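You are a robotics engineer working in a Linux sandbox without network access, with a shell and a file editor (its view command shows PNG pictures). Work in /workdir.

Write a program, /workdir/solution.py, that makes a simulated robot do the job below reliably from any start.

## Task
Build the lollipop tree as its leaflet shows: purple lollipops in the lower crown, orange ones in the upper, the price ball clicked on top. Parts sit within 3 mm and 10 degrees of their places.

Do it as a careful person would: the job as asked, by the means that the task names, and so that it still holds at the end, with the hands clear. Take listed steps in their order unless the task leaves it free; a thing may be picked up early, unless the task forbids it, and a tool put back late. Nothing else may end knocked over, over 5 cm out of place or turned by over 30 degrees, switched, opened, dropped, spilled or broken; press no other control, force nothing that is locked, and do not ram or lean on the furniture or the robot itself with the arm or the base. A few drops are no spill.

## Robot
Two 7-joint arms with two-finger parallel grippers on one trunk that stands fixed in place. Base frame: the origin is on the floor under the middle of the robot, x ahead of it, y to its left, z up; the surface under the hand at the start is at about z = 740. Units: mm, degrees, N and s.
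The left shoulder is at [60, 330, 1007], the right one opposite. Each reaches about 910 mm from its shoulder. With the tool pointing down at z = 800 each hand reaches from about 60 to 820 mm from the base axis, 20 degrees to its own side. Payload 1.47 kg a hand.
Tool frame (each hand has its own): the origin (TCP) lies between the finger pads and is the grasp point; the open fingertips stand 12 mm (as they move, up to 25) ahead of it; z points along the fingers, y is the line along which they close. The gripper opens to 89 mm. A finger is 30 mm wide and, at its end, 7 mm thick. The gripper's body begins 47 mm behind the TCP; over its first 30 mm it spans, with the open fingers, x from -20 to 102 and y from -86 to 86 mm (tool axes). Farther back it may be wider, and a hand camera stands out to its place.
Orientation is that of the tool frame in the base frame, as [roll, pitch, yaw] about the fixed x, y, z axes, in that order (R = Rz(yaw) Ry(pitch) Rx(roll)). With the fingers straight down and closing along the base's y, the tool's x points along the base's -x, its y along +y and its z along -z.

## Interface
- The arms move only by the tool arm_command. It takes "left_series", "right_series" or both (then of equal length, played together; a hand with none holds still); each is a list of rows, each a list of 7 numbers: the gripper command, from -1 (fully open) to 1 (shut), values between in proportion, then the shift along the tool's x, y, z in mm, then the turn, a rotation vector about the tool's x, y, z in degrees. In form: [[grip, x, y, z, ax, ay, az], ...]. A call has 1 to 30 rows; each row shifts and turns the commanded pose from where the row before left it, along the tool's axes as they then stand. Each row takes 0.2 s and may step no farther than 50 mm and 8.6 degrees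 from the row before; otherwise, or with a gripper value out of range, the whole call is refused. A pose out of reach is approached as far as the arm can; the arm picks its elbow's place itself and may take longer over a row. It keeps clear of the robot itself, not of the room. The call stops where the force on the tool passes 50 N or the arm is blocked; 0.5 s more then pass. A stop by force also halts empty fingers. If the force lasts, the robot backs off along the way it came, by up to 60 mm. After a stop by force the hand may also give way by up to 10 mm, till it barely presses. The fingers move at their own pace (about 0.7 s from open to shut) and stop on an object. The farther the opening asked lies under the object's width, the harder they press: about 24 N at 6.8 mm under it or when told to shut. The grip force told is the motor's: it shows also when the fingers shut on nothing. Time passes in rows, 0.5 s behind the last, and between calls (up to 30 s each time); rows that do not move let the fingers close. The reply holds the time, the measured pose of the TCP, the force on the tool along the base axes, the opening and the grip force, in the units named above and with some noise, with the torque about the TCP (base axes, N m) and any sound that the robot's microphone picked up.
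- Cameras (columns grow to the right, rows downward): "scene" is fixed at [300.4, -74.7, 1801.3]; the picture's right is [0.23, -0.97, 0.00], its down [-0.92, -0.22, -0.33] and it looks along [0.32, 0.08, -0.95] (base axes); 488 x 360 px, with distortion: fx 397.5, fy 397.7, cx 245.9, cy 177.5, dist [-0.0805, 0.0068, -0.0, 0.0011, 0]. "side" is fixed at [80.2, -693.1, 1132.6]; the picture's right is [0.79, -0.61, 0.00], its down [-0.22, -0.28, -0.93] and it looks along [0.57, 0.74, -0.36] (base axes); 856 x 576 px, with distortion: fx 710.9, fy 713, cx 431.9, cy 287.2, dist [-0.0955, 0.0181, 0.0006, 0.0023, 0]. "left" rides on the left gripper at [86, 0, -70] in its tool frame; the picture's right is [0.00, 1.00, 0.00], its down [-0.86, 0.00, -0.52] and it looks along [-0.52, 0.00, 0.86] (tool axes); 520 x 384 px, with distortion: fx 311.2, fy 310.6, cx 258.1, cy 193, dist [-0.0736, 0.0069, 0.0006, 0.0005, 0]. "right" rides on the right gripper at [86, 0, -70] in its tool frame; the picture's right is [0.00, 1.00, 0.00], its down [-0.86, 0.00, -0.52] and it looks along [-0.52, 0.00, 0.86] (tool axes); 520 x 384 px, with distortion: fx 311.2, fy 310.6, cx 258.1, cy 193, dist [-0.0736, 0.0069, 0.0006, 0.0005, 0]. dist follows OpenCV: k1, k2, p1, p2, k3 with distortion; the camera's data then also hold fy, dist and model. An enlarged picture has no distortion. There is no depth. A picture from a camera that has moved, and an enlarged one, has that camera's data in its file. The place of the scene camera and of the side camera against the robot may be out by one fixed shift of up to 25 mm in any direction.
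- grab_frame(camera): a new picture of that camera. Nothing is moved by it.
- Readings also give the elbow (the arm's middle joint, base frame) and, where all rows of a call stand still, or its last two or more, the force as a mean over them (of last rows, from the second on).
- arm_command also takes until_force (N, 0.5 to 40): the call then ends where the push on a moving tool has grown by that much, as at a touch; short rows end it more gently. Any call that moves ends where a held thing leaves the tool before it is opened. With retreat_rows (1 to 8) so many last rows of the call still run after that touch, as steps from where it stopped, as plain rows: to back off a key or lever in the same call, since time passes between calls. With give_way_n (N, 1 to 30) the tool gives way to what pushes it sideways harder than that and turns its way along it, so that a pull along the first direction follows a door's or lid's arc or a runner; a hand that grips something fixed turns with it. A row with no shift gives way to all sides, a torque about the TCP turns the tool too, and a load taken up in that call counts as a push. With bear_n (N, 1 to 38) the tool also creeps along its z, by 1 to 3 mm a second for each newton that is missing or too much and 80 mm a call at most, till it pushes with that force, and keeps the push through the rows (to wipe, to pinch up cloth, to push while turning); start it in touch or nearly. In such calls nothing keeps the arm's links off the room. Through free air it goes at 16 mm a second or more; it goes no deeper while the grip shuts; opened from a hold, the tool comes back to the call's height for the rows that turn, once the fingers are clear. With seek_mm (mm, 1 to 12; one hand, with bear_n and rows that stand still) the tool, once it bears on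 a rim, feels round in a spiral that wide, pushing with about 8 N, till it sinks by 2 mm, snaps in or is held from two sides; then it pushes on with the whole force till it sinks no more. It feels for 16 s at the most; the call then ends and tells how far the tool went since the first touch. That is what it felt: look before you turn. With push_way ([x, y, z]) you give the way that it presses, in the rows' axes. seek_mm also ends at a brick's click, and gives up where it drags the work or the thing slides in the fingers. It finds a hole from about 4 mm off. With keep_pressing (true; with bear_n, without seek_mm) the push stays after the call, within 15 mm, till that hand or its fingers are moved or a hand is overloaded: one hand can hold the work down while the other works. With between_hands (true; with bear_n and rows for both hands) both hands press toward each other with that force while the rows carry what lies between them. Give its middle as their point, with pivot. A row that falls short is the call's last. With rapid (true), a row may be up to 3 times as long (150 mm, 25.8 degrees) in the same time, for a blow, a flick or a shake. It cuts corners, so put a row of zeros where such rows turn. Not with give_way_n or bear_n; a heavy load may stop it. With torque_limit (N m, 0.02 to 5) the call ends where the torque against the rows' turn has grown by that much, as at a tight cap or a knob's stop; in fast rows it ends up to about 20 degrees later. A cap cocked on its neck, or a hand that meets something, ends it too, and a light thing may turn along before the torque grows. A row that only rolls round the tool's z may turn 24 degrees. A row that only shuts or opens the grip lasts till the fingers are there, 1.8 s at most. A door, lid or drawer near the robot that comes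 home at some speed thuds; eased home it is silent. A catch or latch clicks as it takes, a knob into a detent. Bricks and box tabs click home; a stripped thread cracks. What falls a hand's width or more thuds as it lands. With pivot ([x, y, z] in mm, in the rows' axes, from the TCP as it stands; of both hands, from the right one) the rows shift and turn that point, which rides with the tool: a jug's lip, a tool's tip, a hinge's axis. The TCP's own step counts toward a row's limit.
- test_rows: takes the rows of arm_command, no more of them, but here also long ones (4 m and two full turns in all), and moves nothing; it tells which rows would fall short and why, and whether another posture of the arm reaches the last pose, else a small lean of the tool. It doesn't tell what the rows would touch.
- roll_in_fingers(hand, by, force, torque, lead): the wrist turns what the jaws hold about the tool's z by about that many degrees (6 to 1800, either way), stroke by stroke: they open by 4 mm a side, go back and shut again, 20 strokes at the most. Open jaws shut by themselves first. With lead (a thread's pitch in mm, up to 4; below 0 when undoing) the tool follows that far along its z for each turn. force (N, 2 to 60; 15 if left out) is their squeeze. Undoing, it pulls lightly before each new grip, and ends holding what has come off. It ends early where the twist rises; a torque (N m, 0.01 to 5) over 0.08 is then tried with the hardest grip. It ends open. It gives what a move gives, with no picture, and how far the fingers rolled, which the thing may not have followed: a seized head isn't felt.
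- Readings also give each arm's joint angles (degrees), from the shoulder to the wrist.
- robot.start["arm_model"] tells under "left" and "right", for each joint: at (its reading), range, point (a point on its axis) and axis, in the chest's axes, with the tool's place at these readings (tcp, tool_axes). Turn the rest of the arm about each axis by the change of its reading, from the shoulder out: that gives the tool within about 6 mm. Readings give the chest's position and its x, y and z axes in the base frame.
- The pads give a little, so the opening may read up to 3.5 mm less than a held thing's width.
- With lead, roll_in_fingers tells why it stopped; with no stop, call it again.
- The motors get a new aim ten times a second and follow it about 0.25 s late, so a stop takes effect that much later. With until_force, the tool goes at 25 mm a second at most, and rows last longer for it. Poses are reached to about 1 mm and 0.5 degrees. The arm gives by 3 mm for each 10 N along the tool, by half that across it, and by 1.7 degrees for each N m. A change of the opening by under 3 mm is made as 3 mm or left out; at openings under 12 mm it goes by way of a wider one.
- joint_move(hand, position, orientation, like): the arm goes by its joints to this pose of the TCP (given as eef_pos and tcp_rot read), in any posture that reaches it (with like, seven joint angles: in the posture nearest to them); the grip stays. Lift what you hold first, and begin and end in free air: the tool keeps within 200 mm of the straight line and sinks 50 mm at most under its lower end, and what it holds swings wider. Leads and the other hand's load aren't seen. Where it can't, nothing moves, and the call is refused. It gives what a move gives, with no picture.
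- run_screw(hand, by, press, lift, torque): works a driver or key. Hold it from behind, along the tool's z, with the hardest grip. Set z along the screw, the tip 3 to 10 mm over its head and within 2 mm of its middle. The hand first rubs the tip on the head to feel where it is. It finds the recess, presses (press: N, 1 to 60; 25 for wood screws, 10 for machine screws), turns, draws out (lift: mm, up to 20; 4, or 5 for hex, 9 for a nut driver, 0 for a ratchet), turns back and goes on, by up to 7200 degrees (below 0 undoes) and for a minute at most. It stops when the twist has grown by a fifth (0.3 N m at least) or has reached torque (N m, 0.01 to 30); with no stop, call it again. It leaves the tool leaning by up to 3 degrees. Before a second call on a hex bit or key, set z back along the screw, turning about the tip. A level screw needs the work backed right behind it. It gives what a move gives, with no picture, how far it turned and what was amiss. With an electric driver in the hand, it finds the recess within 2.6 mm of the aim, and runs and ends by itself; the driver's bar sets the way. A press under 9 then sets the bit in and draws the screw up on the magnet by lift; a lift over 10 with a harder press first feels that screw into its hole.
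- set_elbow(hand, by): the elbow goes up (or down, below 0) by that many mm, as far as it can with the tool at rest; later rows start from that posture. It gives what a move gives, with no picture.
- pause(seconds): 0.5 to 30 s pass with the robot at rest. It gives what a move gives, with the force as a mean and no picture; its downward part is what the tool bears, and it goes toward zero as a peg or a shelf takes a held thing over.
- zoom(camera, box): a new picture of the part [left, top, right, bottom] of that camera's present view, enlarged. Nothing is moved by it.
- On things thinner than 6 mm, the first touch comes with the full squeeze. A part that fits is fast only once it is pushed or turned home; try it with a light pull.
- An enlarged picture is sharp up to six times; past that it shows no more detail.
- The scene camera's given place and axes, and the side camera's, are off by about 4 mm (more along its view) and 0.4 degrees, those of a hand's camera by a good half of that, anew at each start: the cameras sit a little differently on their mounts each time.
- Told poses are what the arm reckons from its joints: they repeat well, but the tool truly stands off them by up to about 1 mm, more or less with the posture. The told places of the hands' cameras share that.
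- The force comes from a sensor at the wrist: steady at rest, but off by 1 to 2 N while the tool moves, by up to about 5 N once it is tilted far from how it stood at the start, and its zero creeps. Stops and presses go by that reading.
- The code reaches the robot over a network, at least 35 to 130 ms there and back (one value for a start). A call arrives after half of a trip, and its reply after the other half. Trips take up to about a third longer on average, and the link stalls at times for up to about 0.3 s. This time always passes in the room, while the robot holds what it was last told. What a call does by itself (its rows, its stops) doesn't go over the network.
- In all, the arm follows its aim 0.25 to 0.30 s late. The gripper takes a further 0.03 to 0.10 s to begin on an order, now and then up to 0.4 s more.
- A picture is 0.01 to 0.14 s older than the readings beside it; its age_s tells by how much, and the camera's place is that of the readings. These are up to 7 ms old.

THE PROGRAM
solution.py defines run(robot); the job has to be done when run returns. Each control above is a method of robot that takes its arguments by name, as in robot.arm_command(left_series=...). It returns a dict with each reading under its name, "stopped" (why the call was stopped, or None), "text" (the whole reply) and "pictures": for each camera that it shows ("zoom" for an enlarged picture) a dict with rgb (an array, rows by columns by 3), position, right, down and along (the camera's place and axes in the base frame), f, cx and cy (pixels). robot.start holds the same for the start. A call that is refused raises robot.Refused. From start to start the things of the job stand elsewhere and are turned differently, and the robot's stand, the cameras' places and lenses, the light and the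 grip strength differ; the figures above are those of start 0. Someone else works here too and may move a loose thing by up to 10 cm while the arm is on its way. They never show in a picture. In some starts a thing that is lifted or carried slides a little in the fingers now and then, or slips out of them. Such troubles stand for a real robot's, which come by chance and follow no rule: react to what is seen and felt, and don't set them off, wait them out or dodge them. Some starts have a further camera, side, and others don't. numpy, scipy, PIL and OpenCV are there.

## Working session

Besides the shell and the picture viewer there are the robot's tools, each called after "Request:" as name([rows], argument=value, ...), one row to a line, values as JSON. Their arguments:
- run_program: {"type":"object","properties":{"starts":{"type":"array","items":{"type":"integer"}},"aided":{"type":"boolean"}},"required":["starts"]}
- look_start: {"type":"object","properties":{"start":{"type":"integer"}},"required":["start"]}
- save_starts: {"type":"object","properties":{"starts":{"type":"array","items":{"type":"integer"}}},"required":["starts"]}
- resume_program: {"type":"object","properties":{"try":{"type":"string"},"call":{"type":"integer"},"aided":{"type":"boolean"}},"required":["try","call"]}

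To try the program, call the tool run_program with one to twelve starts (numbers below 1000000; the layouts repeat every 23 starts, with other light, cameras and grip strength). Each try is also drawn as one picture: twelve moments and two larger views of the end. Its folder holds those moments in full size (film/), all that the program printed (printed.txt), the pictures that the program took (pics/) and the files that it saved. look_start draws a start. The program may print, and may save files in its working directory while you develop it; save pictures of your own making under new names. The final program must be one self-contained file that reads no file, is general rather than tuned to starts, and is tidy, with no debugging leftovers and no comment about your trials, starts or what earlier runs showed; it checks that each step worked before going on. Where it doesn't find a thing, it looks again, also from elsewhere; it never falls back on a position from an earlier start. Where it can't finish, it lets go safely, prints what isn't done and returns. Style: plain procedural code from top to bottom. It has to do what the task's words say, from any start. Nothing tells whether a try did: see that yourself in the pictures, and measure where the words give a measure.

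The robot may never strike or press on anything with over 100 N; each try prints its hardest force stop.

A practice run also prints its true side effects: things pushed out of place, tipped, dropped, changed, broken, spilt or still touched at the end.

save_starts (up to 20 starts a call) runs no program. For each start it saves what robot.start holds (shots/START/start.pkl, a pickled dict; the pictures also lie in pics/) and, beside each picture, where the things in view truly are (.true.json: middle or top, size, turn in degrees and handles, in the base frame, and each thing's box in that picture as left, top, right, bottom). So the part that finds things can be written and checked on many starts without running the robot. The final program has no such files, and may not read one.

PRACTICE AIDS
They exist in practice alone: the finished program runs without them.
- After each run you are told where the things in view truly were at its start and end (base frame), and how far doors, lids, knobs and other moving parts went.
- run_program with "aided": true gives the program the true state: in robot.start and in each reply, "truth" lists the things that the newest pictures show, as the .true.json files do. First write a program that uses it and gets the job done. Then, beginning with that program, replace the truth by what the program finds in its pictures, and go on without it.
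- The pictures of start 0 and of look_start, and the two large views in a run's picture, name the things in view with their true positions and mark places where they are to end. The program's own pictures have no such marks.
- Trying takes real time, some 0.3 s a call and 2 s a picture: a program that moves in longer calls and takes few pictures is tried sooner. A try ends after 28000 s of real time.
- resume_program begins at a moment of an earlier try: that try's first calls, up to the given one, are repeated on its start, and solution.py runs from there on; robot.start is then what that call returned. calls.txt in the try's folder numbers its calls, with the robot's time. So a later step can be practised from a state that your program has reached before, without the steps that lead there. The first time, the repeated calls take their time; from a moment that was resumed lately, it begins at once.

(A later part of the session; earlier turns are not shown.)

```bash
cd /workdir && cat src/40_pictures.py src/50_finding.py
```

```text
# ---------------------------------------------------------------- pictures

def ramp(value, start, end):
    return np.clip((value - start) / (end - start), 0, 1)


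def tone_of(colours, tone):
    """How much each white-balanced colour (the table's red is 1) belongs to the tone, from 0 to 1."""
    colours = np.asarray(colours, np.float32)
    hsv = cv2.cvtColor(colours.reshape(1, -1, 3) + np.float32(0.02), cv2.COLOR_RGB2HSV).reshape(colours.shape)
    hue, saturation, value = hsv[..., 0], hsv[..., 1], hsv[..., 2]
    if tone in HUES:
        middle, width, least, most = HUES[tone]
        return (ramp(np.abs(wrap(hue - middle)), width * 1.2, width * 0.8) * ramp(value, 0.07, 0.14)
                * ramp(saturation, least - 0.07, least + 0.07) * ramp(saturation, most + 0.04, most - 0.04))
    blueness = (colours[..., 2] + 0.02) / (colours[..., :2].mean(-1) + 0.02)
    grey = ramp(blueness, 0.85, 0.93) * ramp(saturation, 0.4, 0.3)
    return {"grey": grey, "black": grey * ramp(value, 0.85, 0.6), "light": np.minimum(colours[..., 2], 1.5),
            "pale": ramp(blueness, 0.76, 1.02) * ramp(saturation, 0.35, 0.25), "dull": ramp(saturation, 0.5, 0.38)}[tone]


def make_view(arm, picture):
    told = np.eye(4)
    told[:3] = np.c_[picture["right"], picture["down"], picture["along"], picture["position"]]
    focal = picture["f"]
    image = (picture["rgb"] / arm["table colour"] * TABLE_COLOUR).astype(np.float32)
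    return {"arm": arm, "told": told, "camera": told @ arm["mount"], "image": cv2.GaussianBlur(image, (0, 0), 0.7),
            "lens": np.array([[focal, 0, picture["cx"]], [0, picture.get("fy", focal), picture["cy"]], [0, 0, 1]]),
            "distortion": np.array(picture.get("dist", np.zeros(5)), float),
            "fingers": moved(arm["tool"], finger_solids(arm["opening"]))}


def camera_in_tool():
    return shift(*CAMERA_PLACE) @ turn("y", -CAMERA_PITCH) @ turn("z", 90)


def look(cell, arm, points=None, border=8.0):
    """A picture from the hand's camera: whole, or enlarged to the points and a border (mm) round them."""
    robot, hand = cell["robot"], arm["name"]
    if points is not None:
        whole = dict(make_view(arm, robot.start["pictures"][hand]), camera=arm["tool"] @ camera_in_tool())
        size = np.array(whole["image"].shape[1::-1])
        pixels = np.clip(project(whole, points), 0, size)
        pad = border * whole["lens"][0, 0] / length(points - whole["camera"][:3, 3]).mean()
        share = max(np.max((np.ptp(pixels, axis=0) + 2 * pad) / size), 1 / 6)
        if share < 0.85:
            corner = np.clip((pixels.min(0) + pixels.max(0) - share * size) / 2, 0, (1 - share) * size)
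            reply = robot.zoom(camera=hand, box=[int(v) for v in np.r_[corner, corner + share * size]])
            return make_view(arm, reply["pictures"]["zoom"])
    return make_view(arm, robot.grab_frame(camera=hand)["pictures"][hand])


def project(view, points):
    local = (np.asarray(points, float) - view["camera"][:3, 3]) @ view["camera"][:3, :3]
    depth = np.maximum(local[..., 2], 1e-3)
    x, y = np.clip(local[..., 0] / depth, -1.6, 1.6), np.clip(local[..., 1] / depth, -1.6, 1.6)
    k1, k2, p1, p2, k3 = view["distortion"]
    r2 = x * x + y * y
    radial = 1 + r2 * (k1 + r2 * (k2 + r2 * k3))
    x, y = x * radial + 2 * p1 * x * y + p2 * (r2 + 2 * x * x), y * radial + p1 * (r2 + 2 * y * y) + 2 * p2 * x * y
    lens = view["lens"]
    return np.stack([lens[0, 2] + lens[0, 0] * x, lens[1, 2] + lens[1, 1] * y], -1)


def in_picture(view, points, border=2):
    pixels = project(view, points)
    return np.all((pixels >= border) & (pixels <= np.array(view["image"].shape[1::-1]) - 1 - border), -1)


def sample(view, points, image=None):
    """The picture's values where the points show."""
    image = view["image"] if image is None else image
    pixels = project(view, points).astype(np.float32).reshape(-1, 2)
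    count = len(pixels)
    pixels = np.concatenate([pixels, np.zeros((512 - count % 512, 2), np.float32)]).reshape(-1, 512, 2)
    values = cv2.remap(image, pixels, None, cv2.INTER_LINEAR, borderMode=cv2.BORDER_REPLICATE)
    return values.reshape((-1,) + image.shape[2:])[:count].reshape(np.shape(points)[:-1] + image.shape[2:])


def outline(view, corners, spacing):
    """Points along a convex body's outline as the view sees it, and the outward normals there."""
    eye = view["camera"][:3, 3]
    local = place(inv(frame(eye, corners.mean(0) - eye)), corners)
    flat = local[:, :2] / np.maximum(local[:, 2:], 1) * local[:, 2].mean()
    hull = cv2.convexHull(flat.astype(np.float32), clockwise=False, returnPoints=False)[:, 0]
    hull = np.append(hull, hull[0])
    run = np.r_[0, np.cumsum(length(np.diff(flat[hull], axis=0)) + 1e-9)]
    at = np.arange(spacing / 2, run[-1], spacing)
    side = np.searchsorted(run, at) - 1
    share = ((at - run[side]) / np.diff(run)[side])[:, None]
    first, second = corners[hull[side]], corners[hull[side + 1]]
    points = first + share * (second - first)
    return points, unit(np.cross(second - first, points - eye))


def edge_offsets(view, points, normals, tone, reach, rim):
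    """How far outward along each normal the picture's edge lies (mm), and how clear it is (0 to 1).

    The tone has to show inside the edge, but may be washed out over the width of the rim.
    """
    pixel = length(points - view["camera"][:3, 3]) / view["lens"][0, 0]
    step = np.maximum(reach / 15, 0.8 * pixel)
    distance = step[:, None] * np.arange(-19, 20)
    lines = points[:, None] + distance[..., None] * normals[:, None]
    colours, distance = sample(view, lines), distance[:, 4:-4]
    light = (colours - 0.55 * colours.mean(-1, keepdims=True)) / (colours.mean((1, 2), keepdims=True) + 0.1)
    change = length(light[:, 4:-2] - light[:, 2:-4])
    peak = (change[:, 1:-1] >= change[:, :-2]) & (change[:, 1:-1] > change[:, 2:])
    peak &= np.abs(distance) < np.maximum(reach, 6.5 * pixel)[:, None]
    clear = peak * ramp(change[:, 1:-1], 0.015, 0.06) * (0.5 + 0.5 * ramp(change[:, 1:-1], 0.04, 0.3))
    if tone:
        toned = tone_of(colours, tone)
        inside, outside = toned[:, 1:-7], toned[:, 7:-1]
        deeper = sample(view, lines[:, 4:-4] - rim * normals[:, None])
        if tone == "pale":
            clear *= np.maximum(ramp(inside - outside, -0.3, 0), ramp(inside, 0.4, 0.7)) * tone_of(deeper, "dull")
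        else:
            clear *= ramp(np.maximum(inside, tone_of(deeper, tone)) - outside, 0, 1) * ramp(change[:, 1:-1], 0, 0.2)
    best = np.argmax(clear / (1 + (distance / np.maximum(reach, 2 * pixel)[:, None]) ** 2), 1)
    rows = np.arange(len(points))
    before, top, after = (change[rows, best + k] for k in range(3))
    between = np.clip((after - before) / np.maximum(2 * (2 * top - before - after), 1e-6), -0.5, 0.5)
    return distance[rows, best] + between * step, clear[rows, best], pixel


# ---------------------------------------------------------------- fitting shapes to pictures

def edges_of(view, kind, pose, reach, blockers):
    """The points of a thing's outline that show: place, normal, the edge's offset, clearness, pixel size."""
    eye, own, found = view["camera"][:3, 3], moved(pose, SHAPES[kind]["solids"]), []
    for corners, tone in SHAPES[kind]["outlines"]:
        size = np.sort(np.ptp(corners, axis=0))[1]
        points, normals = outline(view, place(pose, corners), 0.8 + size / 25)
        beside = points + 120 * unit(points - eye) + 1.5 * normals if tone else points
        shows = in_picture(view, points, 4) & ~hidden(eye, beside, own, -0.25)
        edges = edge_offsets(view, points, normals, tone, min(reach, size / 3), (1 + size / 8) * (size < 40))
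        found.append(np.column_stack((points, normals) + edges)[shows])
    found = np.concatenate(found)
    found = found[~hidden(eye, found[:, :3], list(blockers) + view["fingers"], 1.0)]
    return found[:, :3], found[:, 3:6], found[:, 6], found[:, 7], found[:, 8]


def meeting(view, kind, pose, blockers=()):
    """For each point of a thing's outline that shows, how well the picture has an edge there (0 to 1)."""
    _, _, offsets, clear, pixel = edges_of(view, kind, pose, 0.8, blockers)
    return ramp(clear, 0.05, 0.3) * ramp(np.abs(offsets) - 0.6 * pixel, 0.8, 0.3)


def evidence(views, kind, pose, blockers=()):
    """What speaks for a pose: the outline points that meet an edge, less those that don't."""
    return sum(np.sum(meeting(view, kind, pose, blockers) - 0.3) for view in views)


def fit(views, kind, pose, spread, blockers=(), axes=np.eye(4), mount=(1e-4,) * 6, reach=3.0, pivot=None, pool=min):
    """Moves a pose till the outlines meet the pictures' edges; returns it and the share that do.

    `spread` is how far it may shift and turn along the axes. Given a spread for the mount, the
    camera's seat on the hand is fitted as well, and the views are corrected.
    """
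    spread, change = np.r_[spread, mount], np.zeros(12)
    centre = frame(spot(pose, *(pivot or SHAPES[kind]["middle"])), axes[:3, 2], axes[:3, 0])
    start, cameras = inv(centre) @ pose, [view["camera"] for view in views]
    for reach in np.maximum(reach * np.array([1, 0.7, 0.45, 0.3, 0.2, 0.1]), 0.8):
        rows, misses, weights = [], [], []
        for view in views:
            points, normals, offsets, clear, pixel = edges_of(view, kind, pose, reach, blockers)
            levers = [(normals, centre, centre @ small_move(change[:6])), (-normals, view["camera"], view["camera"])]
            rows.append(np.hstack([np.c_[n @ on[:3, :3], np.radians(np.cross(points - at[:3, 3], n) @ on[:3, :3])]
                                   for n, on, at in levers]))
            misses.append(offsets + rows[-1] @ change)
            weights.append(clear / (0.3 + 0.7 * pixel) ** 2)
        rows, misses, weights = map(np.concatenate, (rows, misses, weights))
        for scale in reach * np.array([1.0, 0.6, 0.4, 0.3]):
            trusted = rows.T * weights / (1 + ((rows @ change - misses) / scale) ** 2) ** 2
            prior = np.diag(1 / (spread ** 2 + change ** 2 / 6))
            change = np.linalg.solve(trusted @ rows + prior, trusted @ misses)
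        pose = centre @ small_move(change[:6]) @ start
        for view, camera in zip(views, cameras):
            view["camera"] = camera @ small_move(change[6:])
    meets = [meeting(view, kind, pose, blockers) for view in views]
    return pose, pool(points.sum() / max(len(points), 30) for points in meets)


def tone_map(view, tone):
    """The picture's map of a tone. "contrast" is what has no colour, and differs from its surroundings."""
    if tone not in view and tone == "contrast":
        light = tone_map(view, "light")
        around = cv2.medianBlur((160 * light).astype(np.uint8), 31) / 160 + 0.05
        coloured = cv2.dilate(sum(tone_map(view, hue) for hue in HUES), np.ones((5, 5)))
        view[tone] = ramp(np.abs((light + 0.05) / around - 1), 0.12, 0.35) * ramp(coloured, 0.6, 0.1)
        view[tone] *= ramp(cv2.GaussianBlur(tone_map(view, "pale"), (0, 0), 1.5), 0.15, 0.35)
    elif tone not in view:
        view[tone] = tone_of(view["image"], tone)
    return view[tone].astype(np.float32)


def best_match(views, kind, poses):
    """The pose at which the thing's marks show their tones best."""
    scores = 0
    for view in views:
        eyes = spot(inv(poses), *view["camera"][:3, 3])
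        for points, tone, weight in SHAPES[kind]["marks"]:
            facing = np.ones(len(points))
            if kind == "price ball" and length(points).max() < BALL_RADIUS:
                facing = ramp(unit(eyes) @ unit(points).T, 0, 0.3) + 1e-3
            values = sample(view, place(poses, points), tone_map(view, tone))
            scores = scores + weight * (facing * values).sum(-1) / facing.sum(-1)
    return poses[np.argmax(scores)]


def variants(pose, axes, *ranges):
    """The pose shifted along and turned about the axes by all combinations of six ranges."""
    x, y, z, ax, ay, az = grid(*ranges)
    return axes @ shift(x, y, z) @ turn("z", az) @ turn("y", ay) @ turn("x", ax) @ inv(axes) @ pose


def span(reach, step):
    return np.linspace(-reach, reach, 2 * round(reach / step) + 1)


def match(view, kind, poses, spread, blockers=(), axes=np.eye(4), rise=30):
    """The best of many poses, fitted. A stick, or a five-sided bore or post, is sought anew after that."""
    pose, share = fit([view], kind, best_match([view], kind, poses), spread, blockers, axes)
    if kind in ("spacer", "stand"):
        poses = pose @ turn("z", span(36, 2))
    elif kind in CROWN_OF and share < 0.9:
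        facing = frame(pose[:3, 3], pose[:3, 2], view["camera"][:3, 3] - pose[:3, 3])
        poses = variants(facing, facing, [0], [0], [0], span(12, 0.5), span(rise, 3), [0])
    else:
        return pose, share
    second = fit([view], kind, best_match([view], kind, poses), spread, blockers, axes, reach=1.5)
    gain = evidence([view], kind, second[0], blockers) - evidence([view], kind, pose, blockers)
    return second if gain > 4 * (kind in CROWN_OF) else (pose, share)


def lying_spread(kind):
    lean = 5.0 if kind in CROWN_OF else 0.05 if kind in ("stand", "rack") else 0.7
    return [20, 20, 0.4, lean, lean, 30]


def match_lying(view, kind, point, blockers=()):
    """The pose and the share of a thing that lies, in any of its rests, where the point shows."""
    eye, offsets, found = view["camera"][:3, 3], span(min(SHAPES[kind]["radius"], 18), 3), []
    for rest in SHAPES[kind]["rests"]:
        middle = spot(rest, *SHAPES[kind]["middle"])
        at = eye + (point - eye) * (middle[2] - eye[2]) / (point[2] - eye[2])
        poses = variants(shift(*at - middle) @ rest, shift(*at), offsets, offsets, [0], [0], [0], span(180, 6))
        pose = best_match([view], kind, poses)
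        at = spot(pose, *SHAPES[kind]["middle"])
        poses = variants(pose, shift(*at), span(2, 1), span(2, 1), [0], [0], [0], span(180, 1.5))
        found.append(match(view, kind, poses, lying_spread(kind), blockers))
    return max(found, key=lambda entry: entry[1])


def swing_to_tip(view, pose, tool):
    """A held lollipop's pose, swung between the pads till it ends at the first edge across its stick."""
    eye, tip = view["camera"][:3, 3], spot(pose, 0, 0, 1.7 - STICK_LENGTH)
    facing, along = frame(tip, tip - eye, -pose[:3, 2]), span(25, 0.2)
    strip = place(facing, np.transpose(grid(along, span(1, 0.25), [0]))).reshape(-1, 3, 3, 3)
    colours, line = sample(view, strip).mean(2), strip[2:-3, 1, 1]
    light = colours - 0.55 * colours.mean(-1, keepdims=True)
    change = length(light[5:] - light[:-5]).mean(1) / (colours[2:-3].mean((1, 2)) + 0.1)
    plain = (change < 0.08) & (tone_of(colours[2:-3, 1], "dull") > 0.5)
    plain &= ~hidden(eye, line, [sphere(pose[:3, 3], HEAD_RADIUS + 0.5)] + view["fingers"], 0)
    edges = 1 + np.flatnonzero(ndimage.binary_opening(plain, np.ones(12))[:-1] & (change[1:] >= 0.08))
    if not len(edges):
        return pose
    end, swings = line[edges[0] + np.argmax(change[edges[0]:][:5])] - 1.8 * facing[:3, 0], span(30, 0.25)
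    poses = variants(pose, frame(pose[:3, 3], tool[:3, 2], tool[:3, 0]), [0], [0], [0], [0], swings, [0])
    misses = length(np.cross(spot(poses, 0, 0, 1.7 - STICK_LENGTH) - eye, unit(end - eye)))
    return poses[np.argmin(misses + np.abs(swings) / 8)]


def match_held(view, kind, pose, tool, slide):
    """The pose and the share of a part in the fingers, where it may have slid that far and swung."""
    if kind in ROUND:
        pose = frame(pose[:3, 3], pose[:3, 2], view["camera"][:3, 3] - pose[:3, 3])
    sight = frame(spot(tool, 0, 0, 17), spot(tool, 0, 0, 17) - view["camera"][:3, 3], tool[:3, 0])
    swings = span(4 * slide * (kind not in CROWN_OF or slide > 6), 3)
    poses = variants(pose, sight, span(slide, 1), [0], [0], [0], swings, span(slide * (kind not in ROUND), 3))
    first = match(view, kind, poses, HELD_SPREAD, axes=tool, rise=0)
    if kind not in CROWN_OF:
        return first
    second = fit([view], kind, swing_to_tip(view, first[0], tool), HELD_SPREAD, axes=tool, reach=2.0)
    second = fit([view], kind, swing_to_tip(view, second[0], tool), HELD_SPREAD, axes=tool, reach=1.0)
    return second if second[1] > first[1] - 0.08 else first


# ---------------------------------------------------------------- the table from above

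def table_points(height):
    """The map's points (rows along x, columns along y) at a height over the table."""
    return np.stack(np.broadcast_arrays(MAP_X[:, None], MAP_Y, TABLE + height), -1)


def seen_on_map(view):
    if "seen" not in view:
        points = table_points(10)
        seen = in_picture(view, points)
        seen[seen] = ~hidden(view["camera"][:3, 3], points[seen], view["fingers"], 6.0)
        view["seen"] = seen
    return view["seen"]


def sightings(view, kind):
    """Points where a whole picture shows a blob of the thing's tone and size, the clearest first."""
    shape = SHAPES[kind]
    points = table_points(spot(shape["rests"][0], *shape["middle"])[2] - TABLE)
    seen, size = seen_on_map(view), shape["radius"] / MAP_STEP
    tone = np.zeros(seen.shape, np.float32)
    tone[seen] = sample(view, points[seen], tone_map(view, shape["tone"]))
    weighted = np.dstack([tone, seen]).astype(np.float32)
    inner, outer = (cv2.GaussianBlur(weighted, (0, 0), size * width) for width in (0.5, 1.3))
    blob = inner[..., 0] - outer[..., 0] / np.maximum(outer[..., 1], 0.01)
    peaks = (blob == ndimage.maximum_filter(blob, int(1.5 * size) | 1)) & (inner[..., 1] > 0.8)
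    peaks &= blob > (0.23 if kind == "spacer" else 0.15)
    return points[peaks][np.argsort(-blob[peaks])]


def mosaic(views, height):
    """The table's colours from above, each from the view that sees it most steeply; black where none does."""
    points = table_points(height)
    colours, nearest = np.zeros(points.shape, np.float32), np.full(points.shape[:2], np.inf)
    for view in views:
        distance = length(points - view["camera"][:3, 3])
        better = seen_on_map(view) & (distance < nearest)
        colours[better], nearest[better] = sample(view, points[better]), distance[better]
    return colours


def patches(mask, least_area):
    """The map points (x, y) of each connected patch that covers that many square mm."""
    labels, count = ndimage.label(mask)
    found = [table_points(0)[labels == k, :2] for k in range(1, count + 1)]
    return [points for points in found if len(points) * MAP_STEP ** 2 > least_area]


def find_walls(views):
    """The table's front, back, right and left: where its colour ends, or where nothing was seen."""
    pale = ndimage.median_filter(tone_of(mosaic(views, 0), "pale"), 3)

    def run_about(places, profile, low, high):
        off = profile > np.median(profile[(places > low) & (places < high)]) + 0.2
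        return places[off & (places < low)].max(initial=places[0]), places[off & (places > high)].min(initial=places[-1])

    right, left = run_about(MAP_Y, np.percentile(pale, 15, axis=0), -400, 400)
    near, far = np.percentile(pale[:, (MAP_Y > right) & (MAP_Y < left)], [8, 25], axis=1)
    return run_about(MAP_X, near, 350, 750)[0], run_about(MAP_X, far, 350, 750)[1], right, left


def find_leaflets(views, bounds, stand):
    """A leaning slab for each leaflet, whose foot is the near edge of a large pale patch by the back wall."""
    _, back, right, left = bounds
    points, slabs = table_points(0), []
    pale = ndimage.binary_opening(ndimage.binary_closing(tone_of(mosaic(views, 0), "pale") > 0.55), np.ones((4, 4)))
    pale &= (MAP_X[:, None] < back - 15) & (MAP_Y > right + 15) & (MAP_Y < left - 15)
    pale &= np.any([seen_on_map(view) for view in views], 0) & (length(points - stand[:3, 3]) > 72)
    for patch in patches(pale, 3000):
        columns = np.unique(patch[:, 1])
        if patch[:, 0].max() < back - 60 or np.ptp(patch[:, 0]) < 80 or len(columns) < 12:
            continue
        edge = np.array([patch[patch[:, 1] == y, 0].min() for y in columns])
        slope, start = grid(np.linspace(-0.3, 0.3, 61), np.arange(edge.min(), back - 80))
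        lines = start[:, None] + slope[:, None] * (columns - columns.mean())
        line = lines[np.argmax(ramp(np.abs(lines - edge), 6, 0).sum(1) - 20 * np.abs(slope))]
        first, last = np.c_[line - 3, columns, 0 * line + TABLE][np.abs(line - edge) < 20][[0, -1]]
        foot = frame((first + last) / 2, UP, np.cross(last - first, UP)) @ turn("y", LEAFLET_LEAN)
        slabs.append(box(foot @ shift(100, 0, LEAFLET_LENGTH / 2), [100, length(last - first) / 2 + 5, LEAFLET_LENGTH / 2]))
    return slabs


def find_clutter(views):
    """Boxes round the wooden things, with the racks fitted closely, and round the red-framed sign."""
    colours, solids = mosaic(views, 16), []
    wood, red = tone_of(colours, "wood") > 0.3, ndimage.binary_closing(tone_of(colours, "red") > 0.3)
    found = [(patch, 3) for patch in patches(ndimage.binary_opening(wood, np.ones((4, 4))), 1000)]
    for patch, rim in found + [(patch, 12) for patch in patches(ndimage.binary_fill_holes(red) & ~red, 900)]:
        middle, size, yaw = cv2.minAreaRect(patch.astype(np.float32))
        pose = shift(*middle, TABLE) @ turn("z", yaw + 90 * (size[1] > size[0]))
        if abs(max(size) - 260) < 30 and abs(min(size) - 55) < 20:
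            solids += moved(fit(views, "rack", pose, lying_spread("rack"), reach=9.0)[0], SHAPES["rack"]["solids"])
        else:
            solids.append(box(pose @ shift(0, 0, 15), [max(size) / 2 + rim, min(size) / 2 + rim, 15]))
    return solids


def wall_solids(front, back, right, left):
    return [box(shift(front + 940, 0, TABLE - 50), [1000, 2000, 50]), box(shift(back + 500, 0, 1000), [500, 2000, 1000]),
            box(shift(0, left + 500, 1000), [2000, 500, 1000]), box(shift(0, right - 500, 1000), [2000, 500, 1000])]
```

```bash
cd /workdir && cat src/60_motion.py src/65_looking.py
```

```text
# ---------------------------------------------------------------- moving the arms
# `cell` holds all that is known: the robot, its arms, the room's solids, the stand and the parts.
# A step that can't go on raises RuntimeError; the main loop then clears the hands and tries anew.

def take_readings(cell, reply):
    for hand, arm in cell["arms"].items():
        if hand + "_eef_pos" in reply:
            arm["tool"] = shift(*reply[hand + "_eef_pos"])
            arm["tool"][:3, :3] = Rotation.from_euler("xyz", reply[hand + "_tcp_rot"], degrees=True).as_matrix()
            arm["joints"] = np.array(reply[hand + "_joint angles"])
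            arm["opening"] = reply[hand + "_gripper_width"]
            arm["force"] = np.array(reply[hand + "_contact_force"])


def other_arm(cell, arm):
    return next(other for other in cell["arms"].values() if other is not arm)


def loose_parts(cell):
    held = [arm["load"] for arm in cell["arms"].values()]
    return [part for part in cell["parts"] if not part["seated"] and not any(part is load for load in held)]


def tree_things(cell):
    return [thing for thing in [cell["stand"]] if thing] + [part for part in cell["parts"] if part["seated"]]


def arm_solids(arm, joints):
    links = zip(link_poses(arm, joints), ARM_SPHERES + [np.r_[HAND_SPHERES, [[0, 0, -20, 60]]]])
    return [sphere(ball[:3], ball[3]) for pose, spheres in links for ball in moved_spheres(pose, spheres)]


def obstacles(cell, but=()):
    """All known solids, the table first, except those of the given things."""
    things = [thing for thing in tree_things(cell) + loose_parts(cell) if not any(thing is one for one in but)]
    return cell["room"] + cell["clutter"] + solids_of(things)


def least_gap(solids, poses, spheres):
    return gaps(solids, place(poses, spheres[:, :3]), spheres[:, 3]).min(-1)


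def hand_gap(solids, tools, opening):
    """The free room round the hand at each tool pose; its body counts as 4 mm larger than it is."""
    return least_gap(solids, tools, np.r_[finger_spheres(opening), HAND_SPHERES + [0, 0, 0, 4]])


def links_gap(solids, arm, joints):
    return np.min([least_gap(solids, *link) for link in zip(link_poses(arm, joints), ARM_SPHERES)], 0)


def nearest_posture(arm, tool, joints, within=360.0):
    _, options, awkward = postures(arm, tool[None])
    change = options - joints
    change[:, 0], change[:, 2] = change[:, 0] + change[:, 2], change[:, 2] / 3
    usable = np.flatnonzero(np.abs(change).max(1, initial=0) < within)
    return options[usable[np.argmin((length(change) / 30 + awkward)[usable])]] if len(usable) else None


def way_is_clear(arm, solids, start, end, margin):
    """Whether a joint move keeps its margin; close to its ends it may be as tight as they are."""
    if any(np.abs(np.subtract(way, [start, end])).max() < 10 for way in arm["refused"]):
        return False
    joints = np.linspace(start, end, int(np.abs(end - start).max() / 1.5) + 8)
    tools = link_poses(arm, joints)[3]
    path = tools[:, :3, 3]
    stray = length(path - np.linspace(path[0], path[-1], len(path))).max()
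    if stray > 185 or path[:, 2].min() < min(path[0, 2], path[-1, 2]) - 40:
        return False
    rooms = [hand_gap(solids, tools, arm["opening"]), links_gap(solids, arm, joints) + 10]
    if arm["load"]:
        rooms.append(least_gap(solids, tools @ arm["hold"], SHAPES[arm["load"]["kind"]]["spheres"]))
    run = np.r_[0, np.cumsum(length(np.diff(place(tools, [[0, 0, 60], CAMERA_PLACE]), axis=0)).max(1))]
    for room in rooms:
        needed = np.minimum(room[0] - 1.5 + 0.08 * run, room[-1] - 1.5 + 0.08 * (run[-1] - run))
        if np.any(room < np.minimum(needed, margin)):
            return False
    return True


def stopovers(arm, joints):
    """Postures above the given one and drawn in toward the shoulder."""
    tool = link_poses(arm, joints)[3]
    inward = unit((arm["shoulder"] - tool[:3, 3]) * [1, 1, 0])
    steps = [UP * up + inward * back for up, back in ((50, 10), (120, 35), (210, 70), (110, 150), (300, 150), (200, -60))]
    found = [nearest_posture(arm, shift(*step) @ tool, joints, 75) for step in steps + [-70 * tool[:3, 2]]]
    return [posture for posture in found if posture is not None]


def find_route(cell, arm, goal):
    """The quickest clear chain of postures to the goal, or None."""
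    other = other_arm(cell, arm)
    solids = obstacles(cell) + arm_solids(other, other["joints"])
    start = arm["joints"]
    if way_is_clear(arm, solids, start, goal, 22):
        return [goal]
    nodes = [start, goal] + [p for joints in (start, goal, (start + goal) / 2) for p in stopovers(arm, joints)]
    for q in (start, goal):
        nodes += [np.r_[arm["home"][:6], q[6]], np.r_[q[0], -12, q[2], 112, 0, 78, q[6]],
                  np.r_[q[0] + q[2], -12, 0, 112, 0, 78, q[6]]]
    for margin in (22, 10, 3):
        queue, reached = [(0.0, [0])], set()
        while queue:
            queue.sort(key=lambda entry: -entry[0])
            cost, chain = queue.pop()
            last = chain[-1]
            if last in reached or (last and not way_is_clear(arm, solids, nodes[chain[-2]], nodes[last], margin)):
                continue
            if last == 1:
                return [nodes[k] for k in chain[1:]]
            reached.add(last)
            for k in set(range(len(nodes))) - reached:
                detour = sum(sign * np.abs(a - b).max() for sign, a, b in
                             ((1, nodes[last], nodes[k]), (1, nodes[k], goal), (-1, nodes[last], goal)))
                queue.append((cost + detour + 35 * (k != 1), chain + [k]))
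    return None


def lose(cell, part, why):
    """Strikes a part from what is known, so that it is sought anew, and ends the step."""
    for arm in cell["arms"].values():
        if arm["load"] is part:
            part["pose"], arm["load"] = arm["tool"] @ arm["hold"], None
    cell["parts"] = [other for other in cell["parts"] if other is not part]
    cell["lost at"] = middle_of(part)
    raise RuntimeError("the %s %s" % (part["kind"], why))


def check_load(cell, arm, reply):
    if arm["load"] and arm["opening"] < 0.4 * arm["held width"] - 1:
        lose(cell, arm["load"], "slipped out of the fingers")
    return reply


def travel(cell, arm, goal):
    """Takes the arm by its joints to a posture, round whatever is in the way."""
    for _ in range(5):
        if np.abs(goal - arm["joints"]).max() < 1.5:
            return
        route = find_route(cell, arm, goal)
        if route is None:
            break
        for joints in route:
            tool = link_poses(arm, joints)[3]
            angles = Rotation.from_matrix(tool[:3, :3]).as_euler("xyz", degrees=True)
            try:
                reply = cell["robot"].joint_move(hand=arm["name"], position=tool[:3, 3].tolist(),
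                                                 orientation=angles.tolist(), like=joints.tolist())
            except cell["robot"].Refused:
                trace("REFUSED", arm["name"], arm["joints"], joints)  # dev
                arm["refused"].append([arm["joints"], joints])
                break
            take_readings(cell, reply)
            arm["aim"] = arm["tool"] if reply["stopped"] else tool
            if check_load(cell, arm, reply)["stopped"]:
                raise RuntimeError(reply["stopped"])
            if joints is not route[-1] and np.abs(arm["joints"] - joints).max() > 20:
                break
        else:
            return
    arm["shunned"].append(goal)
    raise RuntimeError("the %s arm finds no clear way" % arm["name"])


def rows_between(start, end, grip, step):
    """Rows for a straight move in steps of at most that many mm."""
    spin = Rotation.from_matrix(start[:3, :3].T @ end[:3, :3]).as_rotvec(degrees=True)
    way = start[:3, :3].T @ (end[:3, 3] - start[:3, 3])
    count = int(max(1, np.ceil(length(way) / step), np.ceil(length(spin) / min(step, 8))))
    return [[grip] + (Rotation.from_rotvec(-spin * k / count, degrees=True).apply(way) / count).tolist()
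            + (spin / count).tolist() for k in range(count)]


def glide(cell, arm, legs, **options):
    """Moves the tool in straight lines through (pose, mm a row) legs and returns the last reply."""
    rows, start = [], arm["aim"]
    for end, step in legs:
        rows += rows_between(start, end, arm["grip"], step)
        start = end
    for first in range(0, len(rows), 30):
        reply = cell["robot"].arm_command(**{arm["name"] + "_series": rows[first:first + 30]}, **options)
        take_readings(cell, reply)
        if reply["stopped"]:
            break
    arm["aim"] = arm["tool"] if reply["stopped"] else start
    return check_load(cell, arm, reply)


def grip_command(opening):
    return float(np.clip(1 - 2 * opening / FULL_OPENING, -1, 1))


def set_opening(cell, arm, opening):
    if abs(grip_command(opening) - arm["grip"]) > 0.02:
        arm["grip"] = grip_command(opening)
        glide(cell, arm, [(arm["aim"], 1)])


def best_postures(cell, arm, paths, costs, solids):
    """Yields (cost, path number, posture at its first pose), the cheapest first.

    A path is a few tool poses close together, which the arm has to reach in like postures.
    """
    if not len(paths):
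        return
    other = other_arm(cell, arm)
    parked = arm_solids(other, other["home"])
    which, options, awkward = postures(arm, paths[:, 0])
    total, tries = np.asarray(costs)[which] + awkward, np.zeros(len(paths), int)
    for joints in arm["shunned"]:
        total += 10 * (np.abs(options - joints).max(1, initial=0) < 30)
    for k in np.argsort(total):
        path = paths[which[k]]
        tries[which[k]] += 1
        if tries[which[k]] not in (1, 2, 5, 6, 11, 12):
            continue
        chain = [options[k]]
        for tool in path[1:]:
            chain.append(None if chain[-1] is None else nearest_posture(arm, tool, chain[-1], 40))
        if chain[-1] is None or hand_gap(parked, path, 50).min() < 30:
            tries[which[k]] = 99
        elif links_gap(solids + parked, arm, np.array(chain)).min() > 12:
            tries[which[k]] = 99
            yield total[k], which[k], options[k]


def go_to_any(cell, arm, tools, costs):
    """Takes the arm to the cheapest tool pose that stands well clear; returns its number, or None."""
    park(cell, other_arm(cell, arm))
    solids = obstacles(cell)
    clear = np.flatnonzero(hand_gap(solids, tools, arm["opening"]) > 22)
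    options = best_postures(cell, arm, tools[clear, None], np.asarray(costs)[clear], solids)
    for _, (_, number, joints) in zip(range(4), options):
        if find_route(cell, arm, joints):
            travel(cell, arm, joints)
            return clear[number]
    return None


def hand_pose(yaw, tilt, roll=0.0):
    """A tool turn: fingers down and the camera toward yaw, then tipped so that the camera rises."""
    return turn("z", yaw) @ turn("y", -np.asarray(tilt)) @ turn("x", 180 + np.asarray(roll))


def camera_tools(eye, target, yaws):
    """The tool poses that set the camera at the eye, facing the target, on the yaw's side of the hand."""
    return frame(eye, np.subtract(target, eye), spot(turn("z", yaws), -1, 0, 0)) @ inv(camera_in_tool() @ turn("z", 90))


def in_sight(tools, points):
    """Whether the hand's camera has the points well inside its picture, for each tool pose."""
    local = place(inv(tools @ camera_in_tool()), points)
    return (np.abs(local[..., 0]) < 0.78 * local[..., 2]) & (np.abs(local[..., 1]) < 0.58 * local[..., 2])


def choose_home(cell, arm):
    """A resting posture, drawn in and turned away from the other arm, from which the camera sees the tree."""
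    outward, yaw, tilt = grid([45, 35, 25, 12, 0], span(140, 10), [10, 0, -10, -20])
    tools = (shift(*arm["shoulder"]) @ turn("z", outward * np.sign(arm["shoulder"][1])) @ shift(310, 0, 60)
             @ hand_pose(yaw, tilt))
    costs = (yaw / 120) ** 2 - outward / 8
    if cell["stand"]:
        tree = place(cell["stand"]["pose"], turned([(70, 0), (95, 110), (60, 215)], 6))
        sideways = np.abs(place(inv(tools), tree)[..., 1].mean(-1)) / length(tools[:, :3, 3] - tree.mean(0))
        costs = costs + 40 * (1 - in_sight(tools, tree).mean(-1)) + (sideways / 0.2) ** 2
    which, options, awkward = postures(arm, tools)
    room = np.minimum(links_gap(cell["room"], arm, options), hand_gap(cell["room"], tools, FULL_OPENING)[which])
    arm["home"] = options[np.argmin(costs[which] + awkward + np.maximum(40 - room, 0))]


def park(cell, arm):
    if length((arm["tool"] - link_poses(arm, arm["home"])[3]) @ [100, 0, 100, 1]) > 5:
        travel(cell, arm, arm["home"])
    if not arm["load"]:
        set_opening(cell, arm, FULL_OPENING)


# ---------------------------------------------------------------- looking round

def sweep(cell, arm, aside=0.0):
    """Yields whole pictures of the arm's half of the table, from near to far."""
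    side = np.sign(arm["shoulder"][1])
    set_opening(cell, arm, 0)
    for x, y, ahead, outward in ((420, 300, -80, 20), (520, 220, 20, 0), (640, 250, 100, 70)):
        eye = np.array([x - abs(aside) / 4, side * (y + aside), TABLE + 510])
        target = eye + [ahead, side * (outward - aside / 2), -510]
        if go_to_any(cell, arm, camera_tools(eye, target, [0, -20, 20]), [0, 3, 3]) is not None:
            if arm["table colour"] is None:
                rgb = cell["robot"].grab_frame(camera=arm["name"])["pictures"][arm["name"]]["rgb"]
                arm["table colour"] = np.median(rgb[:len(rgb) // 2, len(rgb) // 4:-len(rgb) // 4], axis=(0, 1))
            yield look(cell, arm)


def go_above(cell, arm, target, distance, twist=0.0, slant=0.0):
    """Sets the camera over a point, leaning toward the shoulder if it must, and twisted as far as it can."""
    heading = np.degrees(np.arctan2(*(target - arm["shoulder"])[1::-1]))
    lean, aside, yaw = grid([0, 10, 20, 32], span(30, 15), twist + span(30, 10))
    eyes = target + spot(turn("z", heading) @ turn("x", aside) @ turn("y", -lean), 0, 0, distance)
    costs = lean / 3 + np.abs(aside - slant) / 3 + np.abs(yaw - twist) / 12
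    return go_to_any(cell, arm, camera_tools(eyes, target, heading + yaw), costs) is not None


def spot_stand(cell, views):
    """The stand's rough pose in whole pictures, or None."""
    found = [fit([view], "stand", shift(*point[:2], TABLE), lying_spread("stand"), reach=20.0)
             for view in views for point in sightings(view, "stand")[:3] if gaps(cell["room"], point, 0) > 5]
    pose, share = max(found, key=lambda entry: entry[1], default=(None, 0))
    return pose if share > 0.3 else None


def move_tree(cell, stand):
    """Gives the stand a new pose, turned the least that its five sides allow, with all that sits on it."""
    old = cell["stand"]["pose"]
    stand = min(stand @ turn("z", range(0, 360, 72)), key=lambda pose: angle_between(pose[:3, 0], old[:3, 0]))
    for thing in tree_things(cell):
        thing["pose"] = stand @ inv(old) @ thing["pose"]


def others(cell, thing):
    return solids_of([other for other in tree_things(cell) + loose_parts(cell) if other is not thing]) + cell["clutter"]


def sight_stand(cell, arm, twist=0.0):
    """Measures the stand from right above its post, wherever it has got to, and returns that view."""
    stand = cell["stand"]
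    for attempt in range(6):
        set_opening(cell, arm, FULL_OPENING)
        foot = stand["pose"][:3, 3]
        go_above(cell, arm, foot, 340, twist + 20 * (attempt // 2))
        view = look(cell, arm, corners_of("stand", stand["pose"]), 15)
        pose, share = match_lying(view, "stand", middle_of(stand), others(cell, stand))
        if share < 0.6:
            pose = spot_stand(cell, [look(cell, arm)] if attempt % 3 < 2 else list(sweep(cell, arm, -120)))
        if pose is not None:
            bare = share >= 0.6 and len(tree_things(cell)) == 1
            move_tree(cell, pose if bare else shift(*pose[:3, 3] - foot) @ stand["pose"])
            if share >= 0.6 and length(pose[:3, 3] - foot) < 10:
                for crown in seated(cell, "wide crown"):
                    pose = match(view, "wide crown", crown["pose"] @ turn("z", span(36, 2)), SEATED_SPREAD)[0]
                    if angle_between(pose[:3, 0], crown["pose"][:3, 0]) > 4:
                        move_tree(cell, frame(stand["pose"][:3, 3], UP, pose[:3, 0]))
                return view
    raise RuntimeError("the stand isn't found")


def calibrate(cell, arm):
    """Finds how the camera truly sits on the hand, from three views of the stand at different twists."""
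    for _ in range(3):
        views = [sight_stand(cell, arm, twist) for twist in np.sign(arm["shoulder"][1]) * np.array([-65, 0, 65])]
        pose = fit(views, "stand", cell["stand"]["pose"], [9, 9, 1e-3, 1e-3, 1e-3, 1e-3], others(cell, cell["stand"]),
                   mount=[9, 9, 1e-3, 1e-3, 1e-3, 1e-3], reach=8.0)[0]
        pose[2, 3] = TABLE
        pose, share = fit(views, "stand", pose, [9, 9, 0.02, 0.01, 0.01, 3], others(cell, cell["stand"]),
                          mount=[3, 3, 3, 0.25, 0.25, 1e-3], reach=2.0)
        if share > 0.7:
            arm["mount"] = inv(views[0]["told"]) @ views[0]["camera"]
            return move_tree(cell, pose)
    raise RuntimeError("the %s camera's views of the stand don't agree" % arm["name"])


def map_room(cell, views):
    for view in views:
        view["camera"] = view["told"] @ view["arm"]["mount"]
    cell["bounds"] = find_walls(views)
    cell["room"], cell["clutter"] = wall_solids(*cell["bounds"]), find_clutter(views)
    stand = spot_stand(cell, views)
    if stand is None:
        raise RuntimeError("the stand isn't found")
    cell["room"] += find_leaflets(views, cell["bounds"], stand)
    cell["stand"] = cell["stand"] or {"kind": "stand", "pose": stand}


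def seated(cell, kind):
    return [part for part in cell["parts"] if part["kind"] == kind and part["seated"]]


def missing(cell, kind):
    return STEPS.count(kind) - sum(part["kind"] == kind for part in cell["parts"])


def scan(cell, arm, whole, least_share):
    """Enlarges each blob that may be a missing part, and adds the parts whose shapes fit."""
    for kind in sorted(set(STEPS), key=lambda kind: (kind == "spacer", kind)):
        for point in sightings(whole, kind):
            solids = cell["room"][1:] + cell["clutter"] + solids_of(cell["parts"])
            if kind == "spacer":
                solids = solids + solids_of([cell["stand"]])[3 * (least_share < 0.6):]
            if missing(cell, kind) <= 0 or point[0] < cell["bounds"][0] or gaps(solids, point, 0) < 3 + 5 * (kind == "spacer"):
                continue
            reach = 95 if kind in CROWN_OF else 25 + 1.6 * SHAPES[kind]["radius"]
            view = look(cell, arm, point + turned([(reach, 0)], 8), 0)
            pose, share = match_lying(view, kind, point, others(cell, None))
            part, corners = {"kind": kind, "pose": pose, "seated": False, "tries": 0}, corners_of(kind, pose)
            shows = in_picture(view, corners) & ~hidden(view["camera"][:3, 3], corners, view["fingers"], 0)
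            if share > least_share + 0.12 * (kind == "spacer") and shows.mean() > 0.95 and gaps(solids, middle_of(part), 0) > 3:
                cell["parts"].append(part)


def find_parts(cell, kinds):
    """Looks for missing parts of these kinds: where one was lost, then over the whole table from new places."""
    place_lost, cell["lost at"] = cell["lost at"], None
    if place_lost is not None:
        target = np.r_[place_lost[:2], TABLE]
        arm = min(cell["arms"].values(), key=lambda arm: length(arm["tool"][:3, 3] - target))
        for slant in (0, 30, -30):
            if any(missing(cell, kind) for kind in kinds) and go_above(cell, arm, target, 400, slant, slant):
                set_opening(cell, arm, FULL_OPENING * (slant == 0))
                scan(cell, arm, look(cell, arm), 0.55)
    for aside, least_share in ((0, 0.62), (-130, 0.55), (70, 0.48)):
        for arm in cell["arms"].values():
            views = sweep(cell, arm, aside)
            while any(missing(cell, kind) for kind in kinds) and (view := next(views, None)):
                scan(cell, arm, view, least_share)


def survey(cell):
    """Maps the room, sets both cameras true and finds the parts."""
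    arms = list(cell["arms"].values())
    views = [view for arm in arms for view in sweep(cell, arm)]
    map_room(cell, views)
    for arm in arms:
        choose_home(cell, arm)
    for arm in arms[::-1]:
        calibrate(cell, arm)
    map_room(cell, views)
    for arm in arms:
        choose_home(cell, arm)
    find_parts(cell, STEPS)
```

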